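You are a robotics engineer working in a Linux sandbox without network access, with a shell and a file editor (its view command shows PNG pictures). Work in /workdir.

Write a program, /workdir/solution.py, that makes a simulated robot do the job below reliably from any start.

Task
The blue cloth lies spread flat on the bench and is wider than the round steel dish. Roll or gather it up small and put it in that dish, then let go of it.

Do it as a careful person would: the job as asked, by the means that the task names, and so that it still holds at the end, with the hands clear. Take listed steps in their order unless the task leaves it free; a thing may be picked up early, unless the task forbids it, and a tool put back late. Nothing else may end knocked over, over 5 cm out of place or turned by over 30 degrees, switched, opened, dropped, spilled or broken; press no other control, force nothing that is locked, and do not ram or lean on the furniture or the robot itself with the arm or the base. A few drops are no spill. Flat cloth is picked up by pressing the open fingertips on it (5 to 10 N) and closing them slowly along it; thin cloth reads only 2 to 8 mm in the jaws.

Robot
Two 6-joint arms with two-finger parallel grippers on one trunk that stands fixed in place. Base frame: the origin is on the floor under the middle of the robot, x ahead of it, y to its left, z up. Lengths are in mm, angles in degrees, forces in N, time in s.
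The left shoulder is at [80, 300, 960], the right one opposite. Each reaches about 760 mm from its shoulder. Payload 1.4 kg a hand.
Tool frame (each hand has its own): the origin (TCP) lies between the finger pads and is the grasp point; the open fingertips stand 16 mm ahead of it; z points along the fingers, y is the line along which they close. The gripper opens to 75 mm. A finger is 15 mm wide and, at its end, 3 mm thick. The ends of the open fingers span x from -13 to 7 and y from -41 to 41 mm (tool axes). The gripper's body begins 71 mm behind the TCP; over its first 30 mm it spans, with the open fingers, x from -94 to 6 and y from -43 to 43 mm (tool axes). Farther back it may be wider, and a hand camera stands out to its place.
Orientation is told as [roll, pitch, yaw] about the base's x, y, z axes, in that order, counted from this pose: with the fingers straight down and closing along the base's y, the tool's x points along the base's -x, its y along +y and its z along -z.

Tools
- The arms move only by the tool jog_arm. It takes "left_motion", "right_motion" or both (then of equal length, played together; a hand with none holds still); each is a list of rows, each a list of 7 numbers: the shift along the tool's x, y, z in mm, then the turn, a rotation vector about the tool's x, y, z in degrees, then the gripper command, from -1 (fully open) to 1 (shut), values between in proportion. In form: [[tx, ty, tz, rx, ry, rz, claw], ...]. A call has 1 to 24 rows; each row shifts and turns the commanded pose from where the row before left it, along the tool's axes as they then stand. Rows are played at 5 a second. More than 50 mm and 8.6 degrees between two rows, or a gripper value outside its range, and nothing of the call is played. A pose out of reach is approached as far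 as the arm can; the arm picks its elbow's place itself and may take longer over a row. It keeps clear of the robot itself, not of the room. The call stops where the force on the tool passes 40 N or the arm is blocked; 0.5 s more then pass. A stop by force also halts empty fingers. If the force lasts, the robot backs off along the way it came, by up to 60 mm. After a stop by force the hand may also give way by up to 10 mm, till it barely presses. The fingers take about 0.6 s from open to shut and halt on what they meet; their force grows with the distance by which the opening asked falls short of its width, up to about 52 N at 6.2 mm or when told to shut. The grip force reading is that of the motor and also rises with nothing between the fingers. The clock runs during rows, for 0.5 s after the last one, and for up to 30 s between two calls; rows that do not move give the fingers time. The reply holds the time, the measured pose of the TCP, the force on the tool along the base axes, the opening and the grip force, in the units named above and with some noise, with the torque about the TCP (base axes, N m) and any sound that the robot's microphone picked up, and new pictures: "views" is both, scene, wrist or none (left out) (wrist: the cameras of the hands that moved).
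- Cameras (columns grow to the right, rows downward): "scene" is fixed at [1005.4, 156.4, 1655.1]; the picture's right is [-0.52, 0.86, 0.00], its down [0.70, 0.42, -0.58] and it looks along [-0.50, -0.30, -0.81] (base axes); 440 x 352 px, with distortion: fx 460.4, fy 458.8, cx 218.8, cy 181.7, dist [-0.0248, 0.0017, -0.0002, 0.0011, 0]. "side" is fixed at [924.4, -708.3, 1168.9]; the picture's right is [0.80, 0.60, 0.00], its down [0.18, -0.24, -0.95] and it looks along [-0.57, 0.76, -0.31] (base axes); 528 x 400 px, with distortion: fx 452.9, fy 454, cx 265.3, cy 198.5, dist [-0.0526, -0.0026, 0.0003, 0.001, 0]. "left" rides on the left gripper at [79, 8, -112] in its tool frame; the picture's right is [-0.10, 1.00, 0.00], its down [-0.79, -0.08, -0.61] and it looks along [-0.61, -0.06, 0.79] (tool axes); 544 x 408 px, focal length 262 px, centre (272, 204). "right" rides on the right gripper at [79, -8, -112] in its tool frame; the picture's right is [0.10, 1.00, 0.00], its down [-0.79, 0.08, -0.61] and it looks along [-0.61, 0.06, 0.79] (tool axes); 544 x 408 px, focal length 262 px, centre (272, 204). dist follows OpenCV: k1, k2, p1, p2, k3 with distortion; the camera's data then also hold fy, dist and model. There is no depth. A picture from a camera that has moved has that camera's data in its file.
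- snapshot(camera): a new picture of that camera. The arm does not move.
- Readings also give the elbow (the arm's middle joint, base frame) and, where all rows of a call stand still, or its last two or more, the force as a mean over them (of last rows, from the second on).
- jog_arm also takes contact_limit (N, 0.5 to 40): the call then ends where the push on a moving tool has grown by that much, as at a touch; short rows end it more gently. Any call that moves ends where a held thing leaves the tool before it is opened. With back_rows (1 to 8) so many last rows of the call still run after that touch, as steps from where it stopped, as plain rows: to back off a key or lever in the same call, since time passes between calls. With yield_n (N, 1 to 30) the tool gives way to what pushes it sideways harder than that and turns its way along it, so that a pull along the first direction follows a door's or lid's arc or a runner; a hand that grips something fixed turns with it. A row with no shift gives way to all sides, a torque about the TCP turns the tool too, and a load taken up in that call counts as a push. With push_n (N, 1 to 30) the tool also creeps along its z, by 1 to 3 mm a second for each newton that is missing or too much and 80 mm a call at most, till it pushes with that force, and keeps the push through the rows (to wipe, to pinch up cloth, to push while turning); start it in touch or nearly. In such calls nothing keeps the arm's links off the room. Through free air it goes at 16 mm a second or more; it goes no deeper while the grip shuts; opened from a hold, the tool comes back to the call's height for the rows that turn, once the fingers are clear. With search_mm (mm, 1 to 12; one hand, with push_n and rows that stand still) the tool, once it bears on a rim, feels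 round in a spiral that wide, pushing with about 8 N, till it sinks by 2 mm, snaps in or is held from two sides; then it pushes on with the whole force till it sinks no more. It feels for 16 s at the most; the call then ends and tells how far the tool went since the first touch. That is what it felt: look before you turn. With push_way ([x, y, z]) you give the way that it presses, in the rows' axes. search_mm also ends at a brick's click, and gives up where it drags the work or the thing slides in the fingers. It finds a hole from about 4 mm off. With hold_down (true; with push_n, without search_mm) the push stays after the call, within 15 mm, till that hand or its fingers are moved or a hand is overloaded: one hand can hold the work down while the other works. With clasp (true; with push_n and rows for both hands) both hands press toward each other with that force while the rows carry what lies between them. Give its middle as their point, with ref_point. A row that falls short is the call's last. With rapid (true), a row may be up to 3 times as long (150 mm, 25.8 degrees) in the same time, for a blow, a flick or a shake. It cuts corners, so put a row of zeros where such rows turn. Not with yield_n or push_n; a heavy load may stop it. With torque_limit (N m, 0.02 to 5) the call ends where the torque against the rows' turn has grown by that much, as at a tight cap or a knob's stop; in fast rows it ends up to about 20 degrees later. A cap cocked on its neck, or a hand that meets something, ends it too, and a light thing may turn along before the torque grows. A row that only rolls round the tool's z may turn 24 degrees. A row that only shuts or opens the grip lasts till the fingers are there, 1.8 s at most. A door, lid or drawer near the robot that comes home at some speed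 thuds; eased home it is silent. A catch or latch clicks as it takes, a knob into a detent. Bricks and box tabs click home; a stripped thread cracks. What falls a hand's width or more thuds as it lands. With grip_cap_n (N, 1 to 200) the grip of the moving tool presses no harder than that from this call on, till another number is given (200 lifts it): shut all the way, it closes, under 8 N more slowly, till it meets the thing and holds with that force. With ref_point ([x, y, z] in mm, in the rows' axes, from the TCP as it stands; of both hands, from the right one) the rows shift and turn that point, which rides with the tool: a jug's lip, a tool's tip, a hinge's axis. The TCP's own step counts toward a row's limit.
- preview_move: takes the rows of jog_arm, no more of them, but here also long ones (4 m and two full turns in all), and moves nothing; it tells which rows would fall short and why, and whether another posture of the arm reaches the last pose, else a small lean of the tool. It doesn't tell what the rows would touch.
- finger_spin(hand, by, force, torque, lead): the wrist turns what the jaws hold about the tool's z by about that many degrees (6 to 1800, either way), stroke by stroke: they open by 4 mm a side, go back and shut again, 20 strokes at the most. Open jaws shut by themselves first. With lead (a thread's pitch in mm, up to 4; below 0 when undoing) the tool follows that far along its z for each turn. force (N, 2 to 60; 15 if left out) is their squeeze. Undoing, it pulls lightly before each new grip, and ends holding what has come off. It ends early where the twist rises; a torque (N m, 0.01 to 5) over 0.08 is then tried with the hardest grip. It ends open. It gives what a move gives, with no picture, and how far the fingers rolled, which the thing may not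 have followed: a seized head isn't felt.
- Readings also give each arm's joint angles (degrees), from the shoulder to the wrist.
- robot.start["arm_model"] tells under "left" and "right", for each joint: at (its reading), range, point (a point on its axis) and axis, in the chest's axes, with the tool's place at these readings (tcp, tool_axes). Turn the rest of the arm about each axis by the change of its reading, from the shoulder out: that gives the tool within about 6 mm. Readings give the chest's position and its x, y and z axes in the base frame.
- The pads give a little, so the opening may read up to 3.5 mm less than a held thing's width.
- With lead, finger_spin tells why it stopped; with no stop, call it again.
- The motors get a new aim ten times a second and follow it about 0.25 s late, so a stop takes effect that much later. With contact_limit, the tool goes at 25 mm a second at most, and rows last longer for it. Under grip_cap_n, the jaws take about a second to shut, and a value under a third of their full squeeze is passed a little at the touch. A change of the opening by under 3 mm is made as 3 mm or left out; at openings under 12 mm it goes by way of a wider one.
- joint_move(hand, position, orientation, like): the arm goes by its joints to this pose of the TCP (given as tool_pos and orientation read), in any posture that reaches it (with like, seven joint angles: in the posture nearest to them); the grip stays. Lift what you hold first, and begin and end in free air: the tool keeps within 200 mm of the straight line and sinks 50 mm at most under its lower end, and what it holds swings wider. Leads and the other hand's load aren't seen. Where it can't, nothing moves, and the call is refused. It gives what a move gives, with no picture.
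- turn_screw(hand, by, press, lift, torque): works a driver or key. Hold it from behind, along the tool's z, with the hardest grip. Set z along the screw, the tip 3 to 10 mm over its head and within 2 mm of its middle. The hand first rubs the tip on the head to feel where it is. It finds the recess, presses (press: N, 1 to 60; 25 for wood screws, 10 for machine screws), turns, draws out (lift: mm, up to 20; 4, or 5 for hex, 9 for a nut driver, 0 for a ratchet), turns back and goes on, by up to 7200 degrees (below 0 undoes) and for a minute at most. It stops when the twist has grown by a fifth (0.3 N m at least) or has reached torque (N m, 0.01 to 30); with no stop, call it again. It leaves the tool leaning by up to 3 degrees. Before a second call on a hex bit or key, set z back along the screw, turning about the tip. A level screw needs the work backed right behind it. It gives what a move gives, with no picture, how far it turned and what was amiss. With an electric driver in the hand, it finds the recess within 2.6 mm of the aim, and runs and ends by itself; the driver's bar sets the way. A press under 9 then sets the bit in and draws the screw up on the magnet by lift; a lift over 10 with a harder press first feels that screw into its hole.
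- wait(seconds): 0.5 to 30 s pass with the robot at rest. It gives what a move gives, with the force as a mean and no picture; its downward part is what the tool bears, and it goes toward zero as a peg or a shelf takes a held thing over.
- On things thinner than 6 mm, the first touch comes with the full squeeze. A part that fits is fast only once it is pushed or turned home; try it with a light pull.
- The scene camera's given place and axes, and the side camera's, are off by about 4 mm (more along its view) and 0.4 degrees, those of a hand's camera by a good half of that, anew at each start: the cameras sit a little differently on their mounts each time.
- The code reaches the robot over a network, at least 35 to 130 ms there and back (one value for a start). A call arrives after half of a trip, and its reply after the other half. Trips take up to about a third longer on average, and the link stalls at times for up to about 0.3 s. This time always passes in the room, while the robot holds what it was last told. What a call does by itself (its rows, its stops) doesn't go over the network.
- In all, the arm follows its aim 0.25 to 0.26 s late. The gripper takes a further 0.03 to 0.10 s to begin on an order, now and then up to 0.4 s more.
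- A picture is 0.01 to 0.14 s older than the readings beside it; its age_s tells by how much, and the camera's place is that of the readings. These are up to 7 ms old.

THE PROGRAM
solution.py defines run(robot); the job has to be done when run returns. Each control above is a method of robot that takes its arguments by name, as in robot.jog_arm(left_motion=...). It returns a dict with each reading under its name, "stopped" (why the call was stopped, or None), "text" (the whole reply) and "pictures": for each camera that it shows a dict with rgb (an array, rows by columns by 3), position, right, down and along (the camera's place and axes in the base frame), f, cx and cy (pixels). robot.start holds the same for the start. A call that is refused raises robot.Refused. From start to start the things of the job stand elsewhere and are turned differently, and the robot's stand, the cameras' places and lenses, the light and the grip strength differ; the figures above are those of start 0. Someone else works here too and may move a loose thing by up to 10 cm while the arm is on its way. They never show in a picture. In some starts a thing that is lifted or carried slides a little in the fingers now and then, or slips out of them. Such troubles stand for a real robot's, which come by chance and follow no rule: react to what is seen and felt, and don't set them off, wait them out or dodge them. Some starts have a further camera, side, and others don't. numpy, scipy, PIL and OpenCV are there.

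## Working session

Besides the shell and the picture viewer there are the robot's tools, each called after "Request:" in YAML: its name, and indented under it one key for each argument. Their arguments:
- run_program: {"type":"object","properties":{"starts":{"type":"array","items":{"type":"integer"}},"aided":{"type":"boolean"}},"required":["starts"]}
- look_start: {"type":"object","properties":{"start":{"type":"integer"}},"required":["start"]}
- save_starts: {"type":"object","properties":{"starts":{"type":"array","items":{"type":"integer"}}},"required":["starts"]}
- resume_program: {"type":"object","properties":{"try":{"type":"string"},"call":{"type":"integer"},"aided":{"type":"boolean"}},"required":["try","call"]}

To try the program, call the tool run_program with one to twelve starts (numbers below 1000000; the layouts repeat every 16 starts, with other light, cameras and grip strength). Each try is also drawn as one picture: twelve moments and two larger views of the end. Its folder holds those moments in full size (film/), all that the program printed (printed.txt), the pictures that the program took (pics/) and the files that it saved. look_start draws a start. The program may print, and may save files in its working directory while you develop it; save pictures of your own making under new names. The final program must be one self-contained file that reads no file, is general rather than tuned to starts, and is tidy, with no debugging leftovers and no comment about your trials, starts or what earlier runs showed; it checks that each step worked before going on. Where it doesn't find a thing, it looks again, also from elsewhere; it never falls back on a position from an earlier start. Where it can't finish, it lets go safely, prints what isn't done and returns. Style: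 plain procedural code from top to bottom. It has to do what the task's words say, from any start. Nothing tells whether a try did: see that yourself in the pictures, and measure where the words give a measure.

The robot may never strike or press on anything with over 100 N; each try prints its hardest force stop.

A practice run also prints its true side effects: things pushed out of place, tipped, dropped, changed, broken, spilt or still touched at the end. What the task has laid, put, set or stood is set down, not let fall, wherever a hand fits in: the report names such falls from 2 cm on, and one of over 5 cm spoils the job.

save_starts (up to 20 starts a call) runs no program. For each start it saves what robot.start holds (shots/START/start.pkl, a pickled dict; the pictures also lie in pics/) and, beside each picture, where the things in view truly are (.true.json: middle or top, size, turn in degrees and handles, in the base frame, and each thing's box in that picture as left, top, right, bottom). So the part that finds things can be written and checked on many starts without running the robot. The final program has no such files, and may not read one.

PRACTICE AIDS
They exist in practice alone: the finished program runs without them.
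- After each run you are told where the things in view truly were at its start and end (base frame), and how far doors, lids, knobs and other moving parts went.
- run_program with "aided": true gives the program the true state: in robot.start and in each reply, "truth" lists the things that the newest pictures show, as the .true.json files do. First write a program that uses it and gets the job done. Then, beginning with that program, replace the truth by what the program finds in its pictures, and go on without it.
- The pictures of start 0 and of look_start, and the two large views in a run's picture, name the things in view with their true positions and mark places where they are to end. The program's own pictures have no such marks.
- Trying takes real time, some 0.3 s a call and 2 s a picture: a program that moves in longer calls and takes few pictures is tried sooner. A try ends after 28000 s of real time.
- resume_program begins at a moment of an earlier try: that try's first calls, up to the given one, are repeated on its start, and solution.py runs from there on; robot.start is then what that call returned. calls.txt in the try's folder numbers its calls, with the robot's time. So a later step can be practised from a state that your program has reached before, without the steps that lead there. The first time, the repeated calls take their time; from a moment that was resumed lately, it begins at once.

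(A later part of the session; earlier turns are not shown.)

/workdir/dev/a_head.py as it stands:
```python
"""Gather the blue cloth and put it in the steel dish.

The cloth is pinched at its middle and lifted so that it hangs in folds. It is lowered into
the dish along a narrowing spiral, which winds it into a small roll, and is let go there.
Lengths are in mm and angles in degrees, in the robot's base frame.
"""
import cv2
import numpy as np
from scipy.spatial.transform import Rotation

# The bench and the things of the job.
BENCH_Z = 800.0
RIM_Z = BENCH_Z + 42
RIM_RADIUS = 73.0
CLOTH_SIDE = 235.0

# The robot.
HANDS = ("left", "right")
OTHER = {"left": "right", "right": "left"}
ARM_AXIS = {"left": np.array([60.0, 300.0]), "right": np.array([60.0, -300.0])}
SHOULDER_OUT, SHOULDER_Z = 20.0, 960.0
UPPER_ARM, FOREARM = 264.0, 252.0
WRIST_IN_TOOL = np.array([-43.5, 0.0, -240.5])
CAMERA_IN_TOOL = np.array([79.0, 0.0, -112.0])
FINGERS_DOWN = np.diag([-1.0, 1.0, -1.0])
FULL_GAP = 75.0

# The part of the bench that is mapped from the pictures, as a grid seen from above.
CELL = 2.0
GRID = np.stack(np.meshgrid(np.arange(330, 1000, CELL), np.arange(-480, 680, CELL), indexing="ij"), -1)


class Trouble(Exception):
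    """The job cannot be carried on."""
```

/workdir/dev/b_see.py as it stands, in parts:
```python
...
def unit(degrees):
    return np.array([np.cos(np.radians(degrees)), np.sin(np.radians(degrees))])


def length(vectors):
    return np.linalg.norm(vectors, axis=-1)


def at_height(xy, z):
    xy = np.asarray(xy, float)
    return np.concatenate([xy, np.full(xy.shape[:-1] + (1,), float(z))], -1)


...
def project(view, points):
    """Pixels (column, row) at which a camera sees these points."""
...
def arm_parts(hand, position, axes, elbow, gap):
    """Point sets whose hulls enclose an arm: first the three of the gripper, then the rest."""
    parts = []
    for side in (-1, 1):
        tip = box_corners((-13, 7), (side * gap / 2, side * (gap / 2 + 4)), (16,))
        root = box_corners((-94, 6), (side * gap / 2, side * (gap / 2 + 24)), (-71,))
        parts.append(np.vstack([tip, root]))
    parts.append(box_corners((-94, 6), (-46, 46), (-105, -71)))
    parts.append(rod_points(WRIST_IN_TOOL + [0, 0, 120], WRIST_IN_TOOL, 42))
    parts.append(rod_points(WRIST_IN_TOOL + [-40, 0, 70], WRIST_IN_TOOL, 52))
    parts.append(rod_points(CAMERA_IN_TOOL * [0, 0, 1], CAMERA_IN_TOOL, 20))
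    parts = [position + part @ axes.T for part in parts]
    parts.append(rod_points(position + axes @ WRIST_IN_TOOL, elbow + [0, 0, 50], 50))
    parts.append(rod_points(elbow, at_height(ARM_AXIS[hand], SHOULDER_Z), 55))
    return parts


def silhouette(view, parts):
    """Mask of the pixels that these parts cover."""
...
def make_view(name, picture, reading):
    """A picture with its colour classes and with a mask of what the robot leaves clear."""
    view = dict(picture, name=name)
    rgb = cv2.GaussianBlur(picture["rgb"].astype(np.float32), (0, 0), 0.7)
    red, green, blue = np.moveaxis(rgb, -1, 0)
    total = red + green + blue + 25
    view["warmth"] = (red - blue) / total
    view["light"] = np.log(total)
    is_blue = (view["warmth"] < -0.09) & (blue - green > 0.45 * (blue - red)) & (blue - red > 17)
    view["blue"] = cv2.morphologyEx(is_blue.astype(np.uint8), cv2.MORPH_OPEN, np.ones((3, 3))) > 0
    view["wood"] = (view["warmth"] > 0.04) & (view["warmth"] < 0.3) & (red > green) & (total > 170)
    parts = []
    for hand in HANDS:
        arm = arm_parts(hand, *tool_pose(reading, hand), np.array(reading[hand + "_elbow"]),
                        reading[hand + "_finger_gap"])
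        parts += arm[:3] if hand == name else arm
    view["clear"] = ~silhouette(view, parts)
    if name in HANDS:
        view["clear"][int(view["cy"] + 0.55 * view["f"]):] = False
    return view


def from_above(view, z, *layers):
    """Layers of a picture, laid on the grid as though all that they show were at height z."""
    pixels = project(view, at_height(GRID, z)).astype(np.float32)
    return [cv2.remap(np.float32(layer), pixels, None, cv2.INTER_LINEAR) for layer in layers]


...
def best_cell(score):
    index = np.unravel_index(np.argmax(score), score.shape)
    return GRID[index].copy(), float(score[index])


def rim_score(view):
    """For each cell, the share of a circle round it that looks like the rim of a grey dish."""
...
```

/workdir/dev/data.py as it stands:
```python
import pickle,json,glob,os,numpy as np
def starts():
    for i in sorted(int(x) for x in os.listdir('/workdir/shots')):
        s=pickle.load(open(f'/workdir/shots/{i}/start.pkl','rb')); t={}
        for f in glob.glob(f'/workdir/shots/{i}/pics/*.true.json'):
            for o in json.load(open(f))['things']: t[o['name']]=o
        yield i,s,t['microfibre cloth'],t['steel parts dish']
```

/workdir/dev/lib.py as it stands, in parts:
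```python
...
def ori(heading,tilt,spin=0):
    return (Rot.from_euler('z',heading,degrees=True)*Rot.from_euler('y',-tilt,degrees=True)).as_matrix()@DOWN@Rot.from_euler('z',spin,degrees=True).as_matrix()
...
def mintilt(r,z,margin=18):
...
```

View /workdir/start0/pics/000_scene.png

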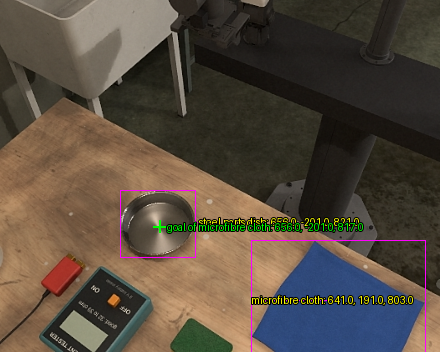

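```bash
cd /workdir; ls runs; d=$(ls -d runs/* | tail -5 | head -1); echo $d; ls $d $d/pics; cat $d/log.txt | cut -c1-260; cat dev/kin.py; nproc
```

```text
002_start1
003_start1
005_start113
005_start17
005_start33
005_start49
005_start81
005_start97
006_start113
006_start129
006_start145
006_start161
006_start17
006_start177
006_start193
006_start33
006_start49
006_start65
006_start81
006_start97
runs/006_start33
runs/006_start33:
calls.txt
film.png
log.txt
printed.txt
solution.py
strategy 33 (1, 0, (45, 2, 890, 850))
mv      t3.0 cmd [631.0, 175.0, 850.0] [0.0, -30.0, -12.0] pos [632.8, 176.6, 852.5] [-0.1, -30.2, -11.9] F [0.1, -0.9, 2.0] gap 75.0 gf 0.0 q [12.1, 61.0, 0.0, 44.1, 44.8, 90.0, 0.2]  
   CLOTH  c [57.0, 259.0, 803.0] top 805.0 open 1.0 diag 331 333 r [(406, 803), (396, 803), (181, 804), (201, 803)] own [(396, 803), (181, 804), (201, 803), (406, 803)] dish [589.0, -87.0, 821.0]
press   t4.7 cmd [631.0, 175.0, 778.0] [0.0, -29.0, -12.0] pos [649.5, 173.1, 819.7] [0.3, -34.3, -12.4] F [-12.1, 2.3, 7.8] gap 75.0 gf 0.0 q [12.2, 62.7, 0.0, 49.8, 33.2, 90.2, -0.2]  
   CLOTH  c [67.0, 257.0, 803.0] top 819.0 open 1.0 diag 329 328 r [(404, 803), (394, 803), (188, 804), (196, 803)] own [(394, 803), (188, 804), (196, 803), (404, 803)] dish [589.0, -87.0, 821.0]
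close   t7.9 cmd [631.0, 175.0, 778.0] [0.0, -29.0, -12.0] pos [656.2, 174.1, 818.0] [0.7, -35.5, -12.3] F [2.4, -0.7, 8.4] gap 4.2 gf 57.0 q [12.1, 63.4, 0.0, 49.2, 31.9, 90.6, -0.2]  
   CLOTH  c [71.0, 257.0, 806.0] top 831.0 open 0.83 diag 307 294 r [(400, 803), (380, 803), (189, 804), (190, 803)] own [(380, 803), (189, 804), (190, 803), (400, 803)] dish [589.0, -87.0, 821.0]
lift    t10.5 cmd [631.0, 175.0, 1020.0] [0.0, -46.0, -12.0] pos [632.5, 178.1, 1008.5] [0.4, -44.6, -12.4] F [13.6, -1.8, 4.8] gap 4.2 gf 57.2 q [12.1, 43.9, 0.0, 46.1, 45.4, 90.3, -0.2]  
   CLOTH  c [47.0, 274.0, 939.0] top 1014.0 open 0.25 diag 168 157 r [(312, 909), (338, 946), (290, 930), (219, 894)] own [(312, 872), (282, 857), (277, 861), (309, 882)] dish [589.0, -87.0, 821.0]
mv      t13.3 cmd [589.0, -87.0, 1020.0] [0.0, -61.0, -36.0] pos [587.4, -83.0, 1021.2] [-0.9, -60.6, -34.5] F [-12.4, 9.0, -5.0] gap 4.2 gf 56.8 q [36.1, 47.7, 0.0, 47.0, 24.8, 90.5, 0.8]  
   CLOTH  c [7.0, 1.0, 950.0] top 1028.0 open 0.25 diag 154 162 r [(81, 933), (82, 941), (76, 923), (81, 919)] own [(37, 871), (44, 855), (76, 882), (27, 899)] dish [589.0, -87.0, 821.0]
mv      t14.9 cmd [589.0, -87.0, 900.0] [-0.0, -50.0, -36.0] pos [589.8, -86.7, 907.5] [-0.4, -50.5, -35.1] F [-9.7, 6.9, -1.5] gap 4.2 gf 57.1 q [36.2, 59.0, 0.0, 45.1, 25.4, 90.5, 0.7]  
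   CLOTH  c [8.0, 1.0, 850.0] top 912.0 open 0.33 diag 177 165 r [(84, 823), (80, 844), (93, 849), (87, 835)] own [(49, 817), (50, 818), (59, 804), (34, 817)] dish [589.0, -87.0, 821.0]
stir    t23.0 cmd [620.0, -119.0, 850.0] [-0.0, -60.0, -37.0] pos [615.9, -120.7, 857.6] [-0.4, -59.3, -36.3] F [-10.5, 7.5, 3.3] gap 4.2 gf 57.0 q [37.2, 67.7, 0.0, 45.7, 7.3, 90.4, 0.4]  
   CLOTH  c [33.0, -18.0, 843.0] top 877.0 open 0.25 diag 149 147 r [(94, 859), (79, 846), (64, 846), (94, 852)] own [(70, 845), (65, 829), (94, 838), (41, 831)] dish [590.0, -90.0, 821.0]
tamp    t24.6 cmd [589.0, -87.0, 825.0] [0.0, -46.0, -36.0] pos [592.8, -94.0, 847.0] [-0.3, -48.8, -36.0] F [-6.7, 5.0, 2.0] gap 4.2 gf 57.0 q [36.5, 65.7, 0.0, 45.0, 20.6, 90.0, 0.3]  
   CLOTH  c [16.0, 1.0, 836.0] top 869.0 open 0.28 diag 163 134 r [(100, 850), (63, 857), (63, 842), (70, 848)] own [(65, 834), (58, 817), (100, 831), (51, 828)] dish [590.0, -90.0, 821.0]
open    t30.2 cmd [589.0, -87.0, 825.0] [0.0, -46.0, -36.0] pos [592.6, -94.0, 847.1] [-0.3, -48.8, -36.0] F [-1.97, 0.75, 2.64] gap 52.8 gf 0.1 q [36.5, 65.6, 0.0, 45.1, 20.6, 90.0, 0.3]  
back    t32.0 cmd [560.0, -66.0, 930.0] [0.0, -46.0, -36.0] pos [560.8, -67.3, 924.0] [-0.2, -45.9, -36.1] F [10.4, -7.8, 1.4] gap 53.0 gf 0.0 q [36.2, 51.6, 0.0, 52.4, 30.1, 89.9, 0.1]  
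   CLOTH END c [10.0, 7.0, 838.0] top 875.0 open 0.3 diag 166 150 r [(98, 846), (84, 853), (68, 843), (65, 838)] own [(63, 830), (59, 817), (99, 829), (57, 825)] dish [590.0, -90.0, 821.0]
import numpy as np, pickle
from scipy.spatial.transform import Rotation as Rot
from scipy.optimize import least_squares
def fk(m, q, chest):
    R=np.eye(3); t=np.zeros(3)
    for a,p,q0,qi in zip(m['axis'],m['point'],m['at'],q):
        a=np.array(a,float); n=np.linalg.norm(a)
        if n<0.5: continue
        r=Rot.from_rotvec(a/n*np.radians(qi-q0)).as_matrix(); p=np.array(p)
        t=t+R@(p-r@p); R=R@r
    return R@np.array(m['tcp'])+t+chest, R@np.array(m['tool_axes']).T
DOWN=np.diag([-1.,1,-1])
def ori(heading,tilt,spin=0):
    return (Rot.from_euler('z',heading,degrees=True)*Rot.from_euler('y',-tilt,degrees=True)).as_matrix()@DOWN@Rot.from_euler('z',spin,degrees=True).as_matrix()
def ik(m,p,R,chest,q0=None):
    idx=[0,1,3,4,5,6]
    lo=np.array(m['range'])[idx,0]; hi=np.array(m['range'])[idx,1]
    def f(x):
        q=np.zeros(7); q[idx]=x
        pp,RR=fk(m,q,chest)
        return np.r_[pp-p,200*Rot.from_matrix(RR@R.T).as_rotvec()]
    x0=np.array([0,50,100,50,90,0.]) if q0 is None else np.array(q0)[idx]
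    r=least_squares(f,np.clip(x0,lo+.1,hi-.1),bounds=(lo,hi))
    return r.x,np.linalg.norm(r.fun)
if __name__=='__main__':
    s=pickle.load(open('shots/0/start.pkl','rb'))
    m=s['arm_model']['left']; ch=np.array(s['chest position'])
    s9=pickle.load(open('shots/9/start.pkl','rb'))
    print(fk(m,s9['left_joint angles'],ch)[0], s9['left_tool_pos'], s9['left_joint angles'],s9['left_orientation'])
    for z in (815,870,950,1020,1100):
        out=[]
        for tilt in (0,10,20,30,40,50,60,70,80):
            ok=[r for r in range(300,800,10) if ik(m,np.array([60+r,300,z]),ori(0,tilt),ch)[1]<1]
            out.append(f"{tilt}:{ok[0] if ok else None}-{ok[-1] if ok else None}")
        print(z,' '.join(out))
    for r in (450,500,550,600,630): print(r, ik(m,np.array([60+r,300,815]),ori(0,30),ch))
2ls: cannot access 'runs/006_start33/pics': No such file or directory
```

```bash
cd /workdir/dev; cat > t4.py <<'EOF'
from data import *
exec(open('a_head.py').read()+open('b_see.py').read())
from lib import mintilt, ori
def arm_at(hand,r,head,z):
    t=max(25,mintilt(r,z)); s=1 if hand=='left' else -1
    R=ori(s*head,t); u=unit(s*head); p=at_height(ARM_AXIS[hand]+r*u,z)
    w=p+R@WRIST_IN_TOOL; sh=at_height(ARM_AXIS[hand]+20*u,960)
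    wr=(w-sh)[:2]@u; wz=w[2]-960; d=np.hypot(wr,wz)
    up=np.arctan2(wz,wr)+np.arccos(np.clip((264**2+d*d-252.2**2)/(2*264*d),-1,1))
    e=sh+264*np.r_[np.cos(up)*u,np.sin(up)]
    return arm_parts(hand,p,R,e,75),t,np.degrees(up),d
S=list(starts())
print(S[0][1]['arm_model']['left']['range'])
for r,head,z in [(340,0,1060),(340,25,1060),(340,-20,1060),(340,0,960),(340,25,960),(340,-20,960),(300,0,960),(300,25,960),(300,-20,960),(300,40,960),(280,0,1000),(280,25,1000),(280,-25,1000)]:
    out=[]
    for i,s,c,d in S:
        v=s['pictures']['scene']
        A=arm_at('left',r,head,z)
        m=silhouette(v,A[0]+arm_at('right',r,head,z)[0])
        K=np.array(c['own_corners']); a=np.linspace(0,1,12)
        P=np.array([K[0]+x*(K[1]-K[0])+y*(K[3]-K[0]) for x in a for y in a])
        D=np.array([at_height(np.array(d['centre'][:2])+75*unit(a),842) for a in range(0,360,10)])
        T=np.array([at_height(np.array([590,90])+75*unit(a),820) for a in range(0,360,10)])
        o=[]
        for Q in (P,D,T):
            q=np.round(project(v,Q)).astype(int); ins=(q[:,0]>=0)&(q[:,1]>=0)&(q[:,0]<m.shape[1])&(q[:,1]<m.shape[0])
            o+=[m[q[ins,1],q[ins,0]].sum()/len(Q),1-ins.mean()]
        out.append(o)
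    out=np.array(out)
    print((r,head,z),'tilt %d up %d span %d'%A[1:],'cloth',(out[:,0]>.03).sum(),out[:,0].max().round(2),'dish',(out[:,2]>.03).sum(),out[:,2].max().round(2),'spot',(out[:,4]>.03).sum(),out[:,4].max().round(2))
print('cut cloth',np.sort(out[:,1])[-12:].round(2),'dish',np.sort(out[:,3])[-6:].round(2))
print(sorted((np.round(s['pictures']['scene']['position']).astype(int).tolist(),i) for i,s,c,d in S)[:18])
for i,s,c,d in S[:16]: print(i,c['centre'],d['centre'],s['left_tool_pos'],s['right_tool_pos'])
EOF
python3 t4.py
```

```text
[[-148.0, 173.0], [-88.0, 118.0], [0.0, 0.0], [2.0, 175.0], [-88.0, 88.0], [2.0, 178.0], [-118.0, 118.0]]
(340, 0, 1060) tilt 25 up 86 span 423 cloth 10 1.0 dish 13 1.0 spot 14 1.0
(340, 25, 1060) tilt 25 up 86 span 423 cloth 6 0.98 dish 4 0.44 spot 5 0.72
(340, -20, 1060) tilt 25 up 86 span 423 cloth 9 1.0 dish 12 1.0 spot 15 1.0
(340, 0, 960) tilt 25 up 88 span 349 cloth 5 0.76 dish 7 1.0 spot 9 1.0
(340, 25, 960) tilt 25 up 88 span 349 cloth 3 0.73 dish 1 1.0 spot 1 1.0
(340, -20, 960) tilt 25 up 88 span 349 cloth 7 0.6 dish 10 0.69 spot 15 1.0
(300, 0, 960) tilt 25 up 97 span 321 cloth 4 0.5 dish 3 0.72 spot 6 1.0
(300, 25, 960) tilt 25 up 97 span 321 cloth 3 0.6 dish 1 1.0 spot 1 1.0
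(300, -20, 960) tilt 25 up 97 span 321 cloth 3 0.27 dish 5 0.39 spot 10 0.56
(300, 40, 960) tilt 25 up 97 span 321 cloth 1 0.77 dish 1 0.67 spot 1 0.83
(280, 0, 1000) tilt 25 up 101 span 339 cloth 5 0.48 dish 5 0.97 spot 8 1.0
(280, 25, 1000) tilt 25 up 101 span 339 cloth 3 0.57 dish 1 1.0 spot 1 1.0
(280, -25, 1000) tilt 25 up 101 span 339 cloth 5 0.43 dish 3 0.47 spot 8 0.61
cut cloth [0.21 0.21 0.21 0.22 0.22 0.22 0.22 0.23 0.23 0.23 0.24 0.26] dish [0. 0. 0. 0. 0. 0.]
[([79, 580, 1425], 8), ([108, -383, 1558], 236), ([113, -788, 1724], 217), ([116, 330, 1643], 4), ([119, 497, 1566], 13), ([123, 492, 1547], 224), ([125, 614, 1910], 229), ([155, -715, 1822], 216), ([156, -455, 1518], 65), ([166, -535, 1521], 212), ([169, -498, 1564], 231), ([213, 729, 1884], 9), ([214, -374, 1612], 1), ([262, -498, 1555], 215), ([289, -500, 1577], 232), ([348, -541, 1562], 235), ([644, -459, 1589], 222), ([706, 531, 1612], 220)]
0 [641.0, 191.0, 803.0] [656.0, -201.0, 821.0] [306.3, 297.0, 1032.9] [290.4, -269.2, 1033.0]
1 [646.0, 172.0, 803.0] [589.0, -87.0, 821.0] [305.8, 300.3, 1032.0] [239.4, -127.1, 1032.9]
2 [639.0, 238.0, 803.0] [636.0, -20.0, 821.0] [306.1, 300.4, 1031.5] [247.7, -116.9, 1032.3]
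3 [700.0, 252.0, 803.0] [716.0, -122.0, 821.0] [305.4, 298.3, 1031.6] [286.3, -169.7, 1032.5]
4 [660.0, 313.0, 803.0] [696.0, 89.0, 821.0] [246.1, 116.7, 1032.3] [397.0, -301.8, 884.4]
5 [674.0, 231.0, 803.0] [691.0, -75.0, 821.0] [305.9, 299.9, 1031.4] [287.6, -168.0, 1032.2]
6 [648.0, 243.0, 803.0] [647.0, 2.0, 821.0] [305.6, 299.5, 1031.2] [246.0, -118.2, 1033.2]
7 [604.0, 340.0, 803.0] [635.0, -15.0, 821.0] [247.1, 115.1, 1032.7] [244.9, -124.4, 1036.3]
8 [603.0, 346.0, 803.0] [621.0, 129.0, 821.0] [282.3, 178.8, 1032.6] [396.1, -300.5, 884.6]
9 [674.0, 349.0, 803.0] [718.0, 23.0, 821.0] [398.4, 300.3, 885.4] [393.3, -302.8, 884.4]
10 [660.0, 251.0, 803.0] [669.0, -137.0, 821.0] [305.2, 299.9, 1032.9] [269.7, -195.8, 1033.0]
11 [704.0, 217.0, 803.0] [679.0, -25.0, 821.0] [303.1, 300.2, 1031.0] [249.7, -109.4, 1031.4]
12 [696.0, 229.0, 803.0] [683.0, -90.0, 821.0] [305.0, 300.1, 1032.4] [268.5, -196.1, 1032.2]
13 [597.0, 261.0, 803.0] [612.0, -142.0, 821.0] [305.6, 298.0, 1033.0] [295.7, -259.7, 1033.1]
14 [704.0, 223.0, 803.0] [622.0, -75.0, 821.0] [308.6, 299.9, 1033.1] [270.8, -192.7, 1032.9]
15 [618.0, 337.0, 803.0] [625.0, 132.0, 821.0] [279.1, 180.6, 1032.4] [397.7, -299.7, 884.5]
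```

```bash
cd /workdir/dev; cat > t5.py <<'EOF'
exec(open('t4.py').read().split("print(S[0]")[0])
import time
def cover(v,m,Q):
    q=np.round(project(v,Q)).astype(int); ins=(q[:,0]>=0)&(q[:,1]>=0)&(q[:,0]<m.shape[1])&(q[:,1]<m.shape[0])
    return m[q[ins,1],q[ins,0]].sum()/len(Q)
for r,z,H in [(300,960,range(-40,41,10)),(300,960,range(-30,31,10)),(270,930,range(-40,41,10)),(300,900,range(-40,41,10))]:
    out=[]
    for i,s,c,d in S:
        v=s['pictures']['scene']
        K=np.array(c['own_corners']); a=np.linspace(0,1,12)
        P=np.array([K[0]+x*(K[1]-K[0])+y*(K[3]-K[0]) for x in a for y in a])
        D=np.array([at_height(np.array(d['centre'][:2])+90*unit(a),842) for a in range(0,360,5)])
        W=at_height(GRID[100:230:10,100:480:10].reshape(-1,2),810)
        o=[]
        for T in (W,np.vstack([P,D])):
            m=0
            for h in HANDS:
                ms=[silhouette(v,arm_at(h,r,hd,z)[0]) for hd in H]
                k=np.argmin([cover(v,x,T)+1e-4*abs(hd) for x,hd in zip(ms,H)]); m=m|ms[k]
            o+=[cover(v,m,P),cover(v,m,D)]
        out.append([i]+o)
    out=np.array(out); print(r,z,H); print(out[out[:,1:].max(1)>0.02].round(2))
EOF
python3 -c "
import numpy as np; np.set_printoptions(suppress=True); exec(open('t5.py').read())"
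```

```text
300 960 range(-40, 41, 10)
[]
300 960 range(-30, 31, 10)
[[ 13.     0.22   0.     0.     0.31]
 [224.     0.05   0.     0.05   0.  ]]
270 930 range(-40, 41, 10)
[]
300 900 range(-40, 41, 10)
[[13.    0.02  0.    0.    0.  ]]
```

```bash
cd /workdir/dev; python3 - <<'EOF'
s=open('b_see.py').read()
s=s.replace('''is_blue = (view["warmth"] < -0.09) & (blue - green > 0.45 * (blue - red)) & (blue - red > 17)''','''is_blue = (view["warmth"] < -0.06) & (blue - green > 0.45 * (blue - red)) & (blue - red > 15)''')
s=s.replace('''    parts = []
    for hand in HANDS:
        arm = arm''','''    view["green"] = (green - red) / total > 0.03
    parts = []
    for hand in HANDS:
        arm = arm''')
open('b_see.py','w').write(s)
EOF
cat > t6.py <<'EOF'
from data import *
exec(open('a_head.py').read()+open('b_see.py').read())
reach=np.minimum(length(GRID-ARM_AXIS['left']),length(GRID-ARM_AXIS['right']))
for n in ('scene','side'):
  print(n); A=[];G=[]
  for i,s,c,d in starts():
    v=make_view(n,s['pictures'][n],s)
    b,cl=from_above(v,803,v['blue']&v['clear'],v['clear'])
    k,l,st,ce=cv2.connectedComponentsWithStats(np.uint8(b>.5))
    o=[]
    for j in range(1,k):
        m=GRID[l==j].mean(0); a=st[j,4]*4
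        if length(m-c['centre'][:2])<80 and a>5000: A.append(a)
        elif a>2000: o.append((int(a),m.round().tolist()))
    if o: print(i,o)
    g,w=from_above(v,842,v['green']&~v['blue'],v['wood'])
    D=np.array(d['centre'][:2]); sc=rim_score(v); p,a=best_cell(sc*(length(GRID-D)<40)); p2,b2=best_cell(sc*(length(GRID-D)>40)*(reach<830))
    G.append((i,a,g[length(GRID-p)<65].mean(),w[length(GRID-p)<65].mean(),b2,g[length(GRID-p2)<65].mean(),w[length(GRID-p2)<65].mean(),*p2))
  G=np.array(G); np.set_printoptions(precision=2,suppress=True,linewidth=200)
  print(len(A),np.percentile(A,[0,50,100])); print(np.percentile(G[:,1:4],[0,50,90,100],axis=0)); print(G[np.argsort(-G[:,4])[:10]])
EOF
python3 t6.py
```

```text
scene
68 [20076. 54138. 57404.]
[[0.53 0.   0.  ]
 [0.83 0.   0.58]
 [0.88 0.   0.87]
 [0.91 0.   0.98]]
[[  65.      0.86    0.      0.89    0.64    0.29    0.01  812.   -214.  ]
 [ 177.      0.78    0.      0.77    0.63    0.27    0.01  830.   -190.  ]
 [   1.      0.91    0.      0.      0.61    0.28    0.01  810.   -214.  ]
 [ 161.      0.85    0.      0.15    0.6     0.22    0.    836.   -178.  ]
 [ 231.      0.84    0.      0.39    0.52    0.5     0.04  838.     12.  ]
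 [  17.      0.63    0.      0.39    0.51    0.19    0.    828.   -184.  ]
 [   0.      0.82    0.      0.94    0.5     0.1     0.09  866.   -172.  ]
 [  15.      0.76    0.      0.46    0.49    0.      0.    844.    434.  ]
 [ 229.      0.84    0.      0.27    0.48    0.49    0.03  858.   -128.  ]
 [  10.      0.76    0.      0.87    0.48    0.      0.01  884.    320.  ]]
side
10 [(7164, [719.0, 168.0])]
161 [(3864, [349.0, 204.0])]
211 [(3388, [406.0, -414.0]), (2412, [783.0, 171.0])]
220 [(2116, [448.0, 288.0])]
68 [ 5528. 53486. 58316.]
[[0.34 0.   0.  ]
 [0.66 0.   0.6 ]
 [0.78 0.   0.87]
 [0.83 0.   0.99]]
[[   1.      0.7     0.      0.01    0.65    0.34    0.01  840.   -176.  ]
 [   3.      0.83    0.      0.19    0.54    0.      0.46  358.    534.  ]
 [ 161.      0.69    0.      0.19    0.49    0.      0.04  798.    276.  ]
 [   8.      0.48    0.      0.96    0.49    0.21    0.17  560.    316.  ]
 [   9.      0.53    0.      0.61    0.48    0.      0.92  356.    304.  ]
 [ 240.      0.82    0.      0.      0.47    0.39    0.03  858.   -158.  ]
 [ 210.      0.77    0.      0.46    0.46    0.      0.    812.    356.  ]
 [ 234.      0.57    0.      0.01    0.46    0.      0.02  652.   -174.  ]
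 [ 227.      0.69    0.      0.7     0.46    0.      0.06  884.    386.  ]
 [ 216.      0.61    0.      0.05    0.46    0.      0.55  330.    378.  ]]
```

```bash
cd /workdir/dev; cat > t7.py <<'EOF'
from data import *
exec(open('a_head.py').read()+open('b_see.py').read())
ims=[]
for n in ('scene','side','left'):
  R=[]
  for i,s,c,d in starts():
    v=make_view(n,s['pictures'][n],s)
    b,cl=from_above(v,803,v['blue'],v['clear'])
    m=(length(GRID-c['centre'][:2])<(95 if n!='left' else 40))&(cl>.99)
    if m.sum()<100: continue
    im=v['rgb'].copy(); e=v['blue']&~(cv2.erode(np.uint8(v['blue']),np.ones((3,3)))>0); im[e]=[255,255,0]
    rgb=[x[m].mean().round() for x in from_above(v,803,*np.moveaxis(v['rgb'],-1,0))]
    R.append((b[m].mean(),i,rgb,cv2.resize(im,(400,300))))
  R.sort(key=lambda r:r[0]); print(n,[(round(float(r[0]),2),r[1],[int(x) for x in r[2]]) for r in R[:7]]); ims+=[r[3] for r in R[:3]]
cv2.imwrite('/workdir/m.png',np.vstack([np.hstack(ims[i:i+3]) for i in range(0,9,3)])[...,::-1])
EOF
python3 t7.py
```

```text
scene [(1.0, 229, [50, 81, 145]), (1.0, 215, [86, 108, 160]), (1.0, 216, [59, 81, 128]), (1.0, 0, [48, 74, 124]), (1.0, 1, [55, 81, 142]), (1.0, 2, [53, 79, 136]), (1.0, 3, [67, 100, 167])]
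side [(0.68, 17, [133, 140, 163]), (0.73, 229, [139, 145, 164]), (0.87, 113, [98, 106, 137]), (0.89, 232, [118, 128, 157]), (0.94, 230, [139, 145, 178]), (0.95, 239, [105, 119, 163]), (0.95, 236, [118, 121, 147])]
left [(0.0, 9, [50, 50, 48]), (0.0, 217, [28, 28, 28]), (0.76, 215, [85, 103, 144]), (0.96, 226, [73, 90, 134]), (0.99, 219, [79, 93, 133]), (1.0, 203, [111, 133, 179]), (1.0, 0, [73, 94, 143])]
```

View /workdir/m.png

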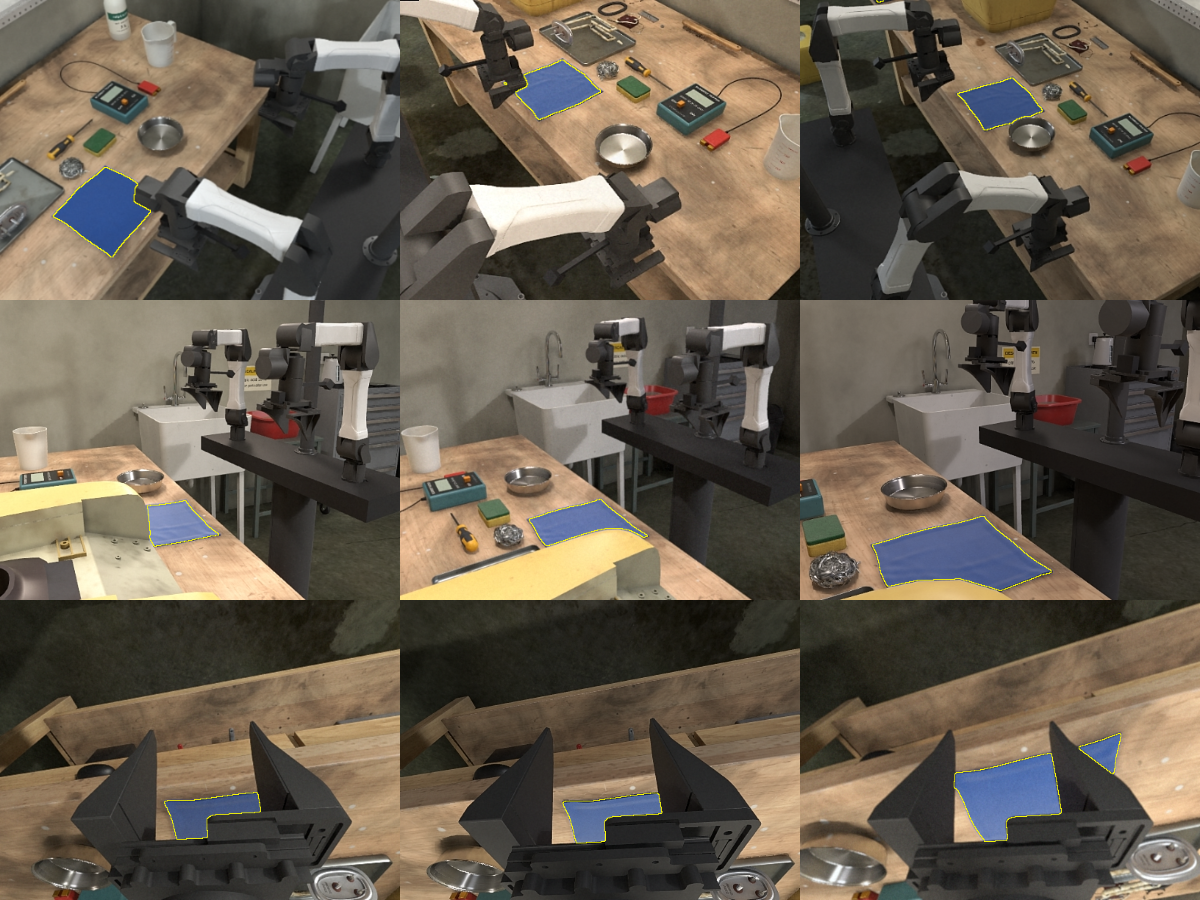

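```bash
cd /workdir; for s in 145 177; do echo == $s; grep -v '^strategy' runs/006_start$s/log.txt | sed -E 's/ q \[.*//; s/ F \[[^]]*\]//; s/ dish.*//' | tail -n +8 | cut -c1-230; done; python3 - <<'EOF'
import re,glob,numpy as np
for f in sorted(glob.glob('/workdir/runs/006*/log.txt')):
    L=open(f).read().split('\n'); o=[]
    for a,b in zip(L,L[1:]):
        if '1020.0]' in a and 'CLOTH' in b:
            p=np.array(eval(re.search(r'pos (\[.*?\])',a)[1])); c=np.array(eval(re.search(r' c (\[.*?\])',b)[1]))+np.array(eval(re.search(r'dish (\[.*?\])',b)[1]))*[1,1,0]
            u=p[:2]-[60,300]; u/=np.linalg.norm(u); d=(c-p)
            o.append((round(d[:2]@u),round(d[:2]@[-u[1],u[0]]),round(float(re.search(r'top (\S+)',b)[1])-p[2])))
    print(f[-18:],o)
EOF
```

```text
== 145
   CLOTH  c [49.0, 276.0, 935.0] top 1012.0 open 0.25 diag 148 147 r [(335, 923), (339, 947), (295, 890), (208, 895)] own [(312, 875), (284, 845), (303, 853), (321, 880)]
mv      t14.8 cmd [611.0, 175.0, 900.0] [-0.0, -29.0, -13.0] pos [612.0, 177.3, 906.1] [-0.2, -30.1, -12.4] gap 4.8 gf 16.5
   CLOTH  c [23.0, 279.0, 840.0] top 907.0 open 0.3 diag 176 166 r [(300, 813), (349, 837), (310, 815), (213, 804)] own [(316, 803), (289, 803), (295, 803), (316, 803)]
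mv      t16.1 cmd [611.0, 175.0, 840.0] [0.0, -25.0, -13.0] pos [612.3, 176.0, 846.7] [-0.1, -25.7, -12.5] gap 4.8 gf 16.3
   CLOTH  c [20.0, 284.0, 817.0] top 849.0 open 0.34 diag 191 167 r [(296, 814), (347, 811), (316, 810), (213, 810)] own [(318, 803), (288, 803), (295, 803), (316, 805)]
open    t17.3 cmd [611.0, 175.0, 840.0] [0.0, -25.0, -13.0] pos [613.0, 175.7, 846.7] [-0.1, -25.7, -12.5] gap 74.8 gf 0.0
mv      t18.6 cmd [591.0, 175.0, 920.0] [-0.0, -27.0, -13.0] pos [590.5, 176.6, 911.0] [-0.1, -26.0, -12.9] gap 74.8 gf 0.1
   CLOTH  c [18.0, 288.0, 817.0] top 861.0 open 0.37 diag 201 167 r [(297, 812), (348, 809), (323, 811), (213, 811)] own [(319, 803), (288, 803), (295, 803), (316, 804)]
   CLOTH  c [18.0, 288.0, 817.0] top 861.0 open 0.37 diag 201 167 r [(297, 812), (348, 809), (323, 811), (213, 811)] own [(319, 803), (288, 803), (295, 803), (316, 804)]
mv      t19.6 cmd [602.0, 202.0, 900.0] [0.0, -26.0, -10.0] pos [602.7, 201.0, 909.3] [0.0, -27.2, -10.3] gap 74.8 gf 0.0
   CLOTH  c [18.0, 288.0, 817.0] top 861.0 open 0.37 diag 201 167 r [(297, 812), (348, 809), (322, 811), (213, 811)] own [(319, 803), (288, 803), (295, 803), (316, 804)]
press   t22.2 cmd [602.0, 202.0, 790.0] [0.0, -21.0, -10.0] pos [608.6, 198.0, 820.1] [-0.4, -23.8, -10.3] gap 74.8 gf 0.1
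   CLOTH  c [22.0, 287.0, 815.0] top 855.0 open 0.37 diag 202 165 r [(298, 813), (348, 806), (320, 814), (212, 811)] own [(315, 803), (287, 803), (297, 803), (315, 803)]
close   t24.9 cmd [602.0, 202.0, 790.0] [0.0, -21.0, -10.0] pos [612.8, 190.6, 821.1] [-2.2, -24.7, -10.0] gap 11.6 gf 57.3
   CLOTH  c [27.0, 281.0, 818.0] top 858.0 open 0.28 diag 191 131 r [(301, 814), (349, 803), (314, 811), (221, 805)] own [(286, 803), (284, 803), (299, 803), (293, 804)]
lift    t27.5 cmd [602.0, 202.0, 1020.0] [0.0, -39.0, -10.0] pos [601.4, 200.7, 1006.6] [-0.6, -37.6, -10.3] gap 11.2 gf 56.8
   CLOTH  c [15.0, 287.0, 990.0] top 1050.0 open 0.22 diag 170 111 r [(287, 964), (350, 969), (310, 957), (242, 934)] own [(296, 986), (289, 907), (303, 950), (285, 971)]
mv      t30.4 cmd [589.0, -87.0, 1020.0] [-0.0, -61.0, -36.0] pos [589.9, -75.7, 1018.7] [-1.0, -59.7, -33.0] gap 11.0 gf 55.6
   CLOTH  c [5.0, 12.0, 997.0] top 1065.0 open 0.2 diag 142 161 r [(76, 996), (81, 951), (78, 929), (82, 993)] own [(63, 924), (59, 896), (61, 976), (31, 990)]
mv      t32.0 cmd [589.0, -87.0, 900.0] [-0.0, -50.0, -36.0] pos [592.8, -82.2, 908.6] [-0.4, -50.5, -33.8] gap 11.0 gf 55.1
   CLOTH  c [7.0, 7.0, 887.0] top 952.0 open 0.22 diag 136 172 r [(77, 878), (86, 855), (60, 837), (85, 872)] own [(63, 828), (44, 817), (63, 858), (31, 875)]
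stir    t39.8 cmd [613.0, -112.0, 850.0] [-0.0, -57.0, -37.0] pos [612.6, -111.4, 857.9] [-0.7, -56.8, -34.7] gap 11.0 gf 55.6
   CLOTH  c [22.0, -21.0, 847.0] top 905.0 open 0.19 diag 115 122 r [(84, 854), (64, 849), (36, 817), (76, 856)] own [(28, 817), (54, 819), (37, 832), (43, 842)]
tamp    t41.1 cmd [589.0, -87.0, 825.0] [-0.0, -46.0, -36.0] pos [594.7, -90.8, 844.7] [-0.5, -48.5, -34.7] gap 11.0 gf 56.2
   CLOTH  c [7.0, -7.0, 839.0] top 889.0 open 0.21 diag 123 125 r [(64, 833), (61, 823), (59, 833), (66, 844)] own [(11, 816), (47, 817), (33, 817), (35, 824)]
open    t42.1 cmd [589.0, -87.0, 825.0] [-0.0, -46.0, -36.0] pos [593.9, -90.6, 841.3] [0.2, -48.1, -35.8] gap 52.8 gf 0.1
back    t43.9 cmd [560.0, -66.0, 930.0] [-0.0, -46.0, -36.0] pos [562.3, -66.9, 924.4] [0.3, -46.0, -36.2] gap 52.8 gf 0.1
   CLOTH END c [0.0, -4.0, 840.0] top 889.0 open 0.24 diag 129 146 r [(67, 843), (72, 850), (63, 835), (79, 858)] own [(18, 817), (57, 818), (29, 817), (34, 822)]
== 177
   CLOTH  c [73.0, 256.0, 806.0] top 835.0 open 0.83 diag 307 294 r [(399, 803), (378, 803), (193, 804), (188, 803)] own [(378, 803), (193, 804), (188, 803), (399, 803)]
lift    t10.5 cmd [631.0, 175.0, 1020.0] [0.0, -46.0, -12.0] pos [631.7, 176.6, 1007.5] [0.2, -44.5, -12.3] gap 4.6 gf 34.9
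   CLOTH  c [45.0, 275.0, 939.0] top 1014.0 open 0.29 diag 159 146 r [(318, 911), (355, 946), (298, 910), (211, 895)] own [(308, 872), (293, 863), (277, 857), (321, 883)]
mv      t12.1 cmd [611.0, 175.0, 900.0] [0.0, -29.0, -13.0] pos [611.4, 176.8, 906.5] [0.1, -29.8, -12.6] gap 4.5 gf 34.9
   CLOTH  c [21.0, 276.0, 843.0] top 912.0 open 0.32 diag 191 154 r [(297, 819), (346, 837), (310, 820), (205, 804)] own [(310, 803), (312, 803), (278, 805), (318, 803)]
stir    t18.4 cmd [584.0, 188.0, 845.0] [0.0, -19.0, -12.0] pos [586.1, 189.1, 838.5] [0.2, -19.0, -12.3] gap 4.5 gf 34.9
   CLOTH  c [-6.0, 281.0, 816.0] top 848.0 open 0.41 diag 217 170 r [(309, 811), (360, 811), (294, 812), (196, 806)] own [(308, 803), (300, 804), (277, 804), (344, 805)]
tamp    t19.6 cmd [611.0, 175.0, 825.0] [0.0, -24.0, -13.0] pos [612.1, 177.6, 832.1] [0.2, -24.5, -12.8] gap 4.5 gf 35.1
   CLOTH  c [9.0, 275.0, 816.0] top 842.0 open 0.4 diag 216 161 r [(300, 811), (353, 816), (288, 817), (193, 804)] own [(307, 803), (297, 806), (276, 803), (351, 806)]
open    t20.8 cmd [611.0, 175.0, 825.0] [0.0, -24.0, -13.0] pos [614.2, 177.2, 830.3] [0.2, -24.6, -12.8] gap 74.7 gf 0.1
mv      t22.2 cmd [591.0, 175.0, 920.0] [0.0, -27.0, -13.0] pos [592.6, 177.3, 911.1] [0.1, -26.5, -13.0] gap 74.7 gf 0.1
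   CLOTH  c [7.0, 281.0, 814.0] top 838.0 open 0.45 diag 216 183 r [(295, 811), (367, 806), (281, 813), (186, 804)] own [(307, 803), (294, 803), (272, 803), (367, 806)]
   CLOTH  c [7.0, 281.0, 814.0] top 838.0 open 0.45 diag 216 183 r [(295, 811), (367, 806), (281, 813), (186, 804)] own [(307, 803), (294, 803), (272, 803), (367, 806)]
mv      t23.4 cmd [591.0, 195.0, 900.0] [0.0, -24.0, -11.0] pos [592.0, 194.6, 905.4] [0.0, -24.8, -11.2] gap 74.7 gf 0.1
   CLOTH  c [7.0, 281.0, 814.0] top 838.0 open 0.45 diag 216 182 r [(295, 811), (367, 806), (281, 813), (187, 804)] own [(307, 803), (294, 803), (272, 803), (367, 806)]
press   t25.9 cmd [591.0, 195.0, 790.0] [0.0, -19.0, -11.0] pos [597.7, 194.9, 820.6] [0.5, -21.6, -11.2] gap 74.7 gf 0.0
   CLOTH  c [10.0, 283.0, 813.0] top 834.0 open 0.45 diag 214 186 r [(297, 811), (371, 808), (283, 816), (187, 805)] own [(306, 803), (293, 804), (272, 804), (371, 808)]
close   t29.1 cmd [591.0, 195.0, 790.0] [0.0, -19.0, -11.0] pos [604.7, 194.9, 818.9] [0.4, -22.9, -11.2] gap 10.7 gf 52.6
   CLOTH  c [15.0, 280.0, 814.0] top 839.0 open 0.41 diag 208 166 r [(295, 808), (361, 808), (284, 813), (195, 818)] own [(305, 803), (293, 804), (273, 803), (361, 808)]
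lift    t31.9 cmd [591.0, 195.0, 1020.0] [0.0, -37.0, -11.0] pos [590.4, 195.6, 1009.3] [-0.2, -35.7, -11.4] gap 10.6 gf 51.9
   CLOTH  c [6.0, 286.0, 962.0] top 1027.0 open 0.24 diag 174 133 r [(324, 931), (339, 978), (289, 934), (250, 860)] own [(296, 930), (286, 897), (250, 860), (311, 920)]
mv      t34.9 cmd [589.0, -87.0, 1020.0] [0.0, -61.0, -36.0] pos [589.7, -78.6, 1020.2] [-1.2, -60.2, -33.2] gap 10.3 gf 50.6
   CLOTH  c [11.0, 9.0, 972.0] top 1042.0 open 0.21 diag 166 123 r [(97, 953), (71, 964), (72, 941), (52, 908)] own [(30, 923), (53, 891), (58, 883), (29, 927)]
mv      t36.6 cmd [589.0, -87.0, 900.0] [-0.0, -50.0, -36.0] pos [591.5, -83.2, 906.3] [-0.8, -50.6, -33.7] gap 10.3 gf 50.1
   CLOTH  c [8.0, 2.0, 864.0] top 925.0 open 0.25 diag 184 121 r [(99, 838), (65, 845), (84, 854), (58, 851)] own [(31, 818), (46, 825), (58, 817), (38, 820)]
stir    t44.4 cmd [613.0, -112.0, 850.0] [0.0, -57.0, -37.0] pos [612.2, -109.3, 855.5] [-0.6, -56.3, -34.9] gap 10.3 gf 49.8
   CLOTH  c [26.0, -15.0, 841.0] top 885.0 open 0.24 diag 172 110 r [(109, 843), (43, 818), (66, 846), (67, 848)] own [(30, 817), (48, 817), (64, 831), (25, 818)]
tamp    t45.8 cmd [589.0, -87.0, 825.0] [0.0, -46.0, -36.0] pos [595.3, -90.6, 845.2] [-0.6, -48.7, -34.7] gap 10.3 gf 50.4
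   CLOTH  c [13.0, -3.0, 836.0] top 873.0 open 0.28 diag 169 122 r [(102, 845), (60, 819), (67, 841), (62, 829)] own [(15, 817), (41, 817), (62, 827), (47, 819)]
open    t47.0 cmd [589.0, -87.0, 825.0] [0.0, -46.0, -36.0] pos [594.5, -90.7, 843.3] [0.1, -48.5, -36.0] gap 52.2 gf 0.0
back    t48.8 cmd [560.0, -66.0, 930.0] [0.0, -46.0, -36.0] pos [562.6, -65.9, 920.2] [0.3, -45.6, -36.2] gap 52.2 gf 0.0
   CLOTH END c [8.0, 4.0, 838.0] top 881.0 open 0.3 diag 155 142 r [(97, 835), (82, 844), (61, 836), (62, 829)] own [(19, 817), (44, 817), (62, 828), (61, 825)]
6_start113/log.txt [(3, 12, 4), (3, 10, 5)]
6_start129/log.txt [(0, 12, 6), (4, 4, 6)]
6_start145/log.txt [(3, 12, 3), (3, 0, 43), (3, 3, 46)]
6_start161/log.txt [(2, 11, 5), (5, -2, 42), (6, 0, 48)]
06_start17/log.txt [(3, 11, 3), (9, 4, 4)]
6_start177/log.txt [(0, 12, 6), (4, 4, 18), (8, 6, 22)]
6_start193/log.txt [(-1, 6, 6), (-3, 0, 40), (-2, 1, 34)]
06_start33/log.txt [(2, 9, 6), (9, 3, 7)]
06_start49/log.txt [(3, 10, 3), (7, 8, 4)]
06_start65/log.txt [(1, 11, 5), (3, 0, 6)]
06_start81/log.txt [(0, 8, 4), (5, 4, 5)]
06_start97/log.txt [(0, 10, 5), (6, 2, 6)]
```

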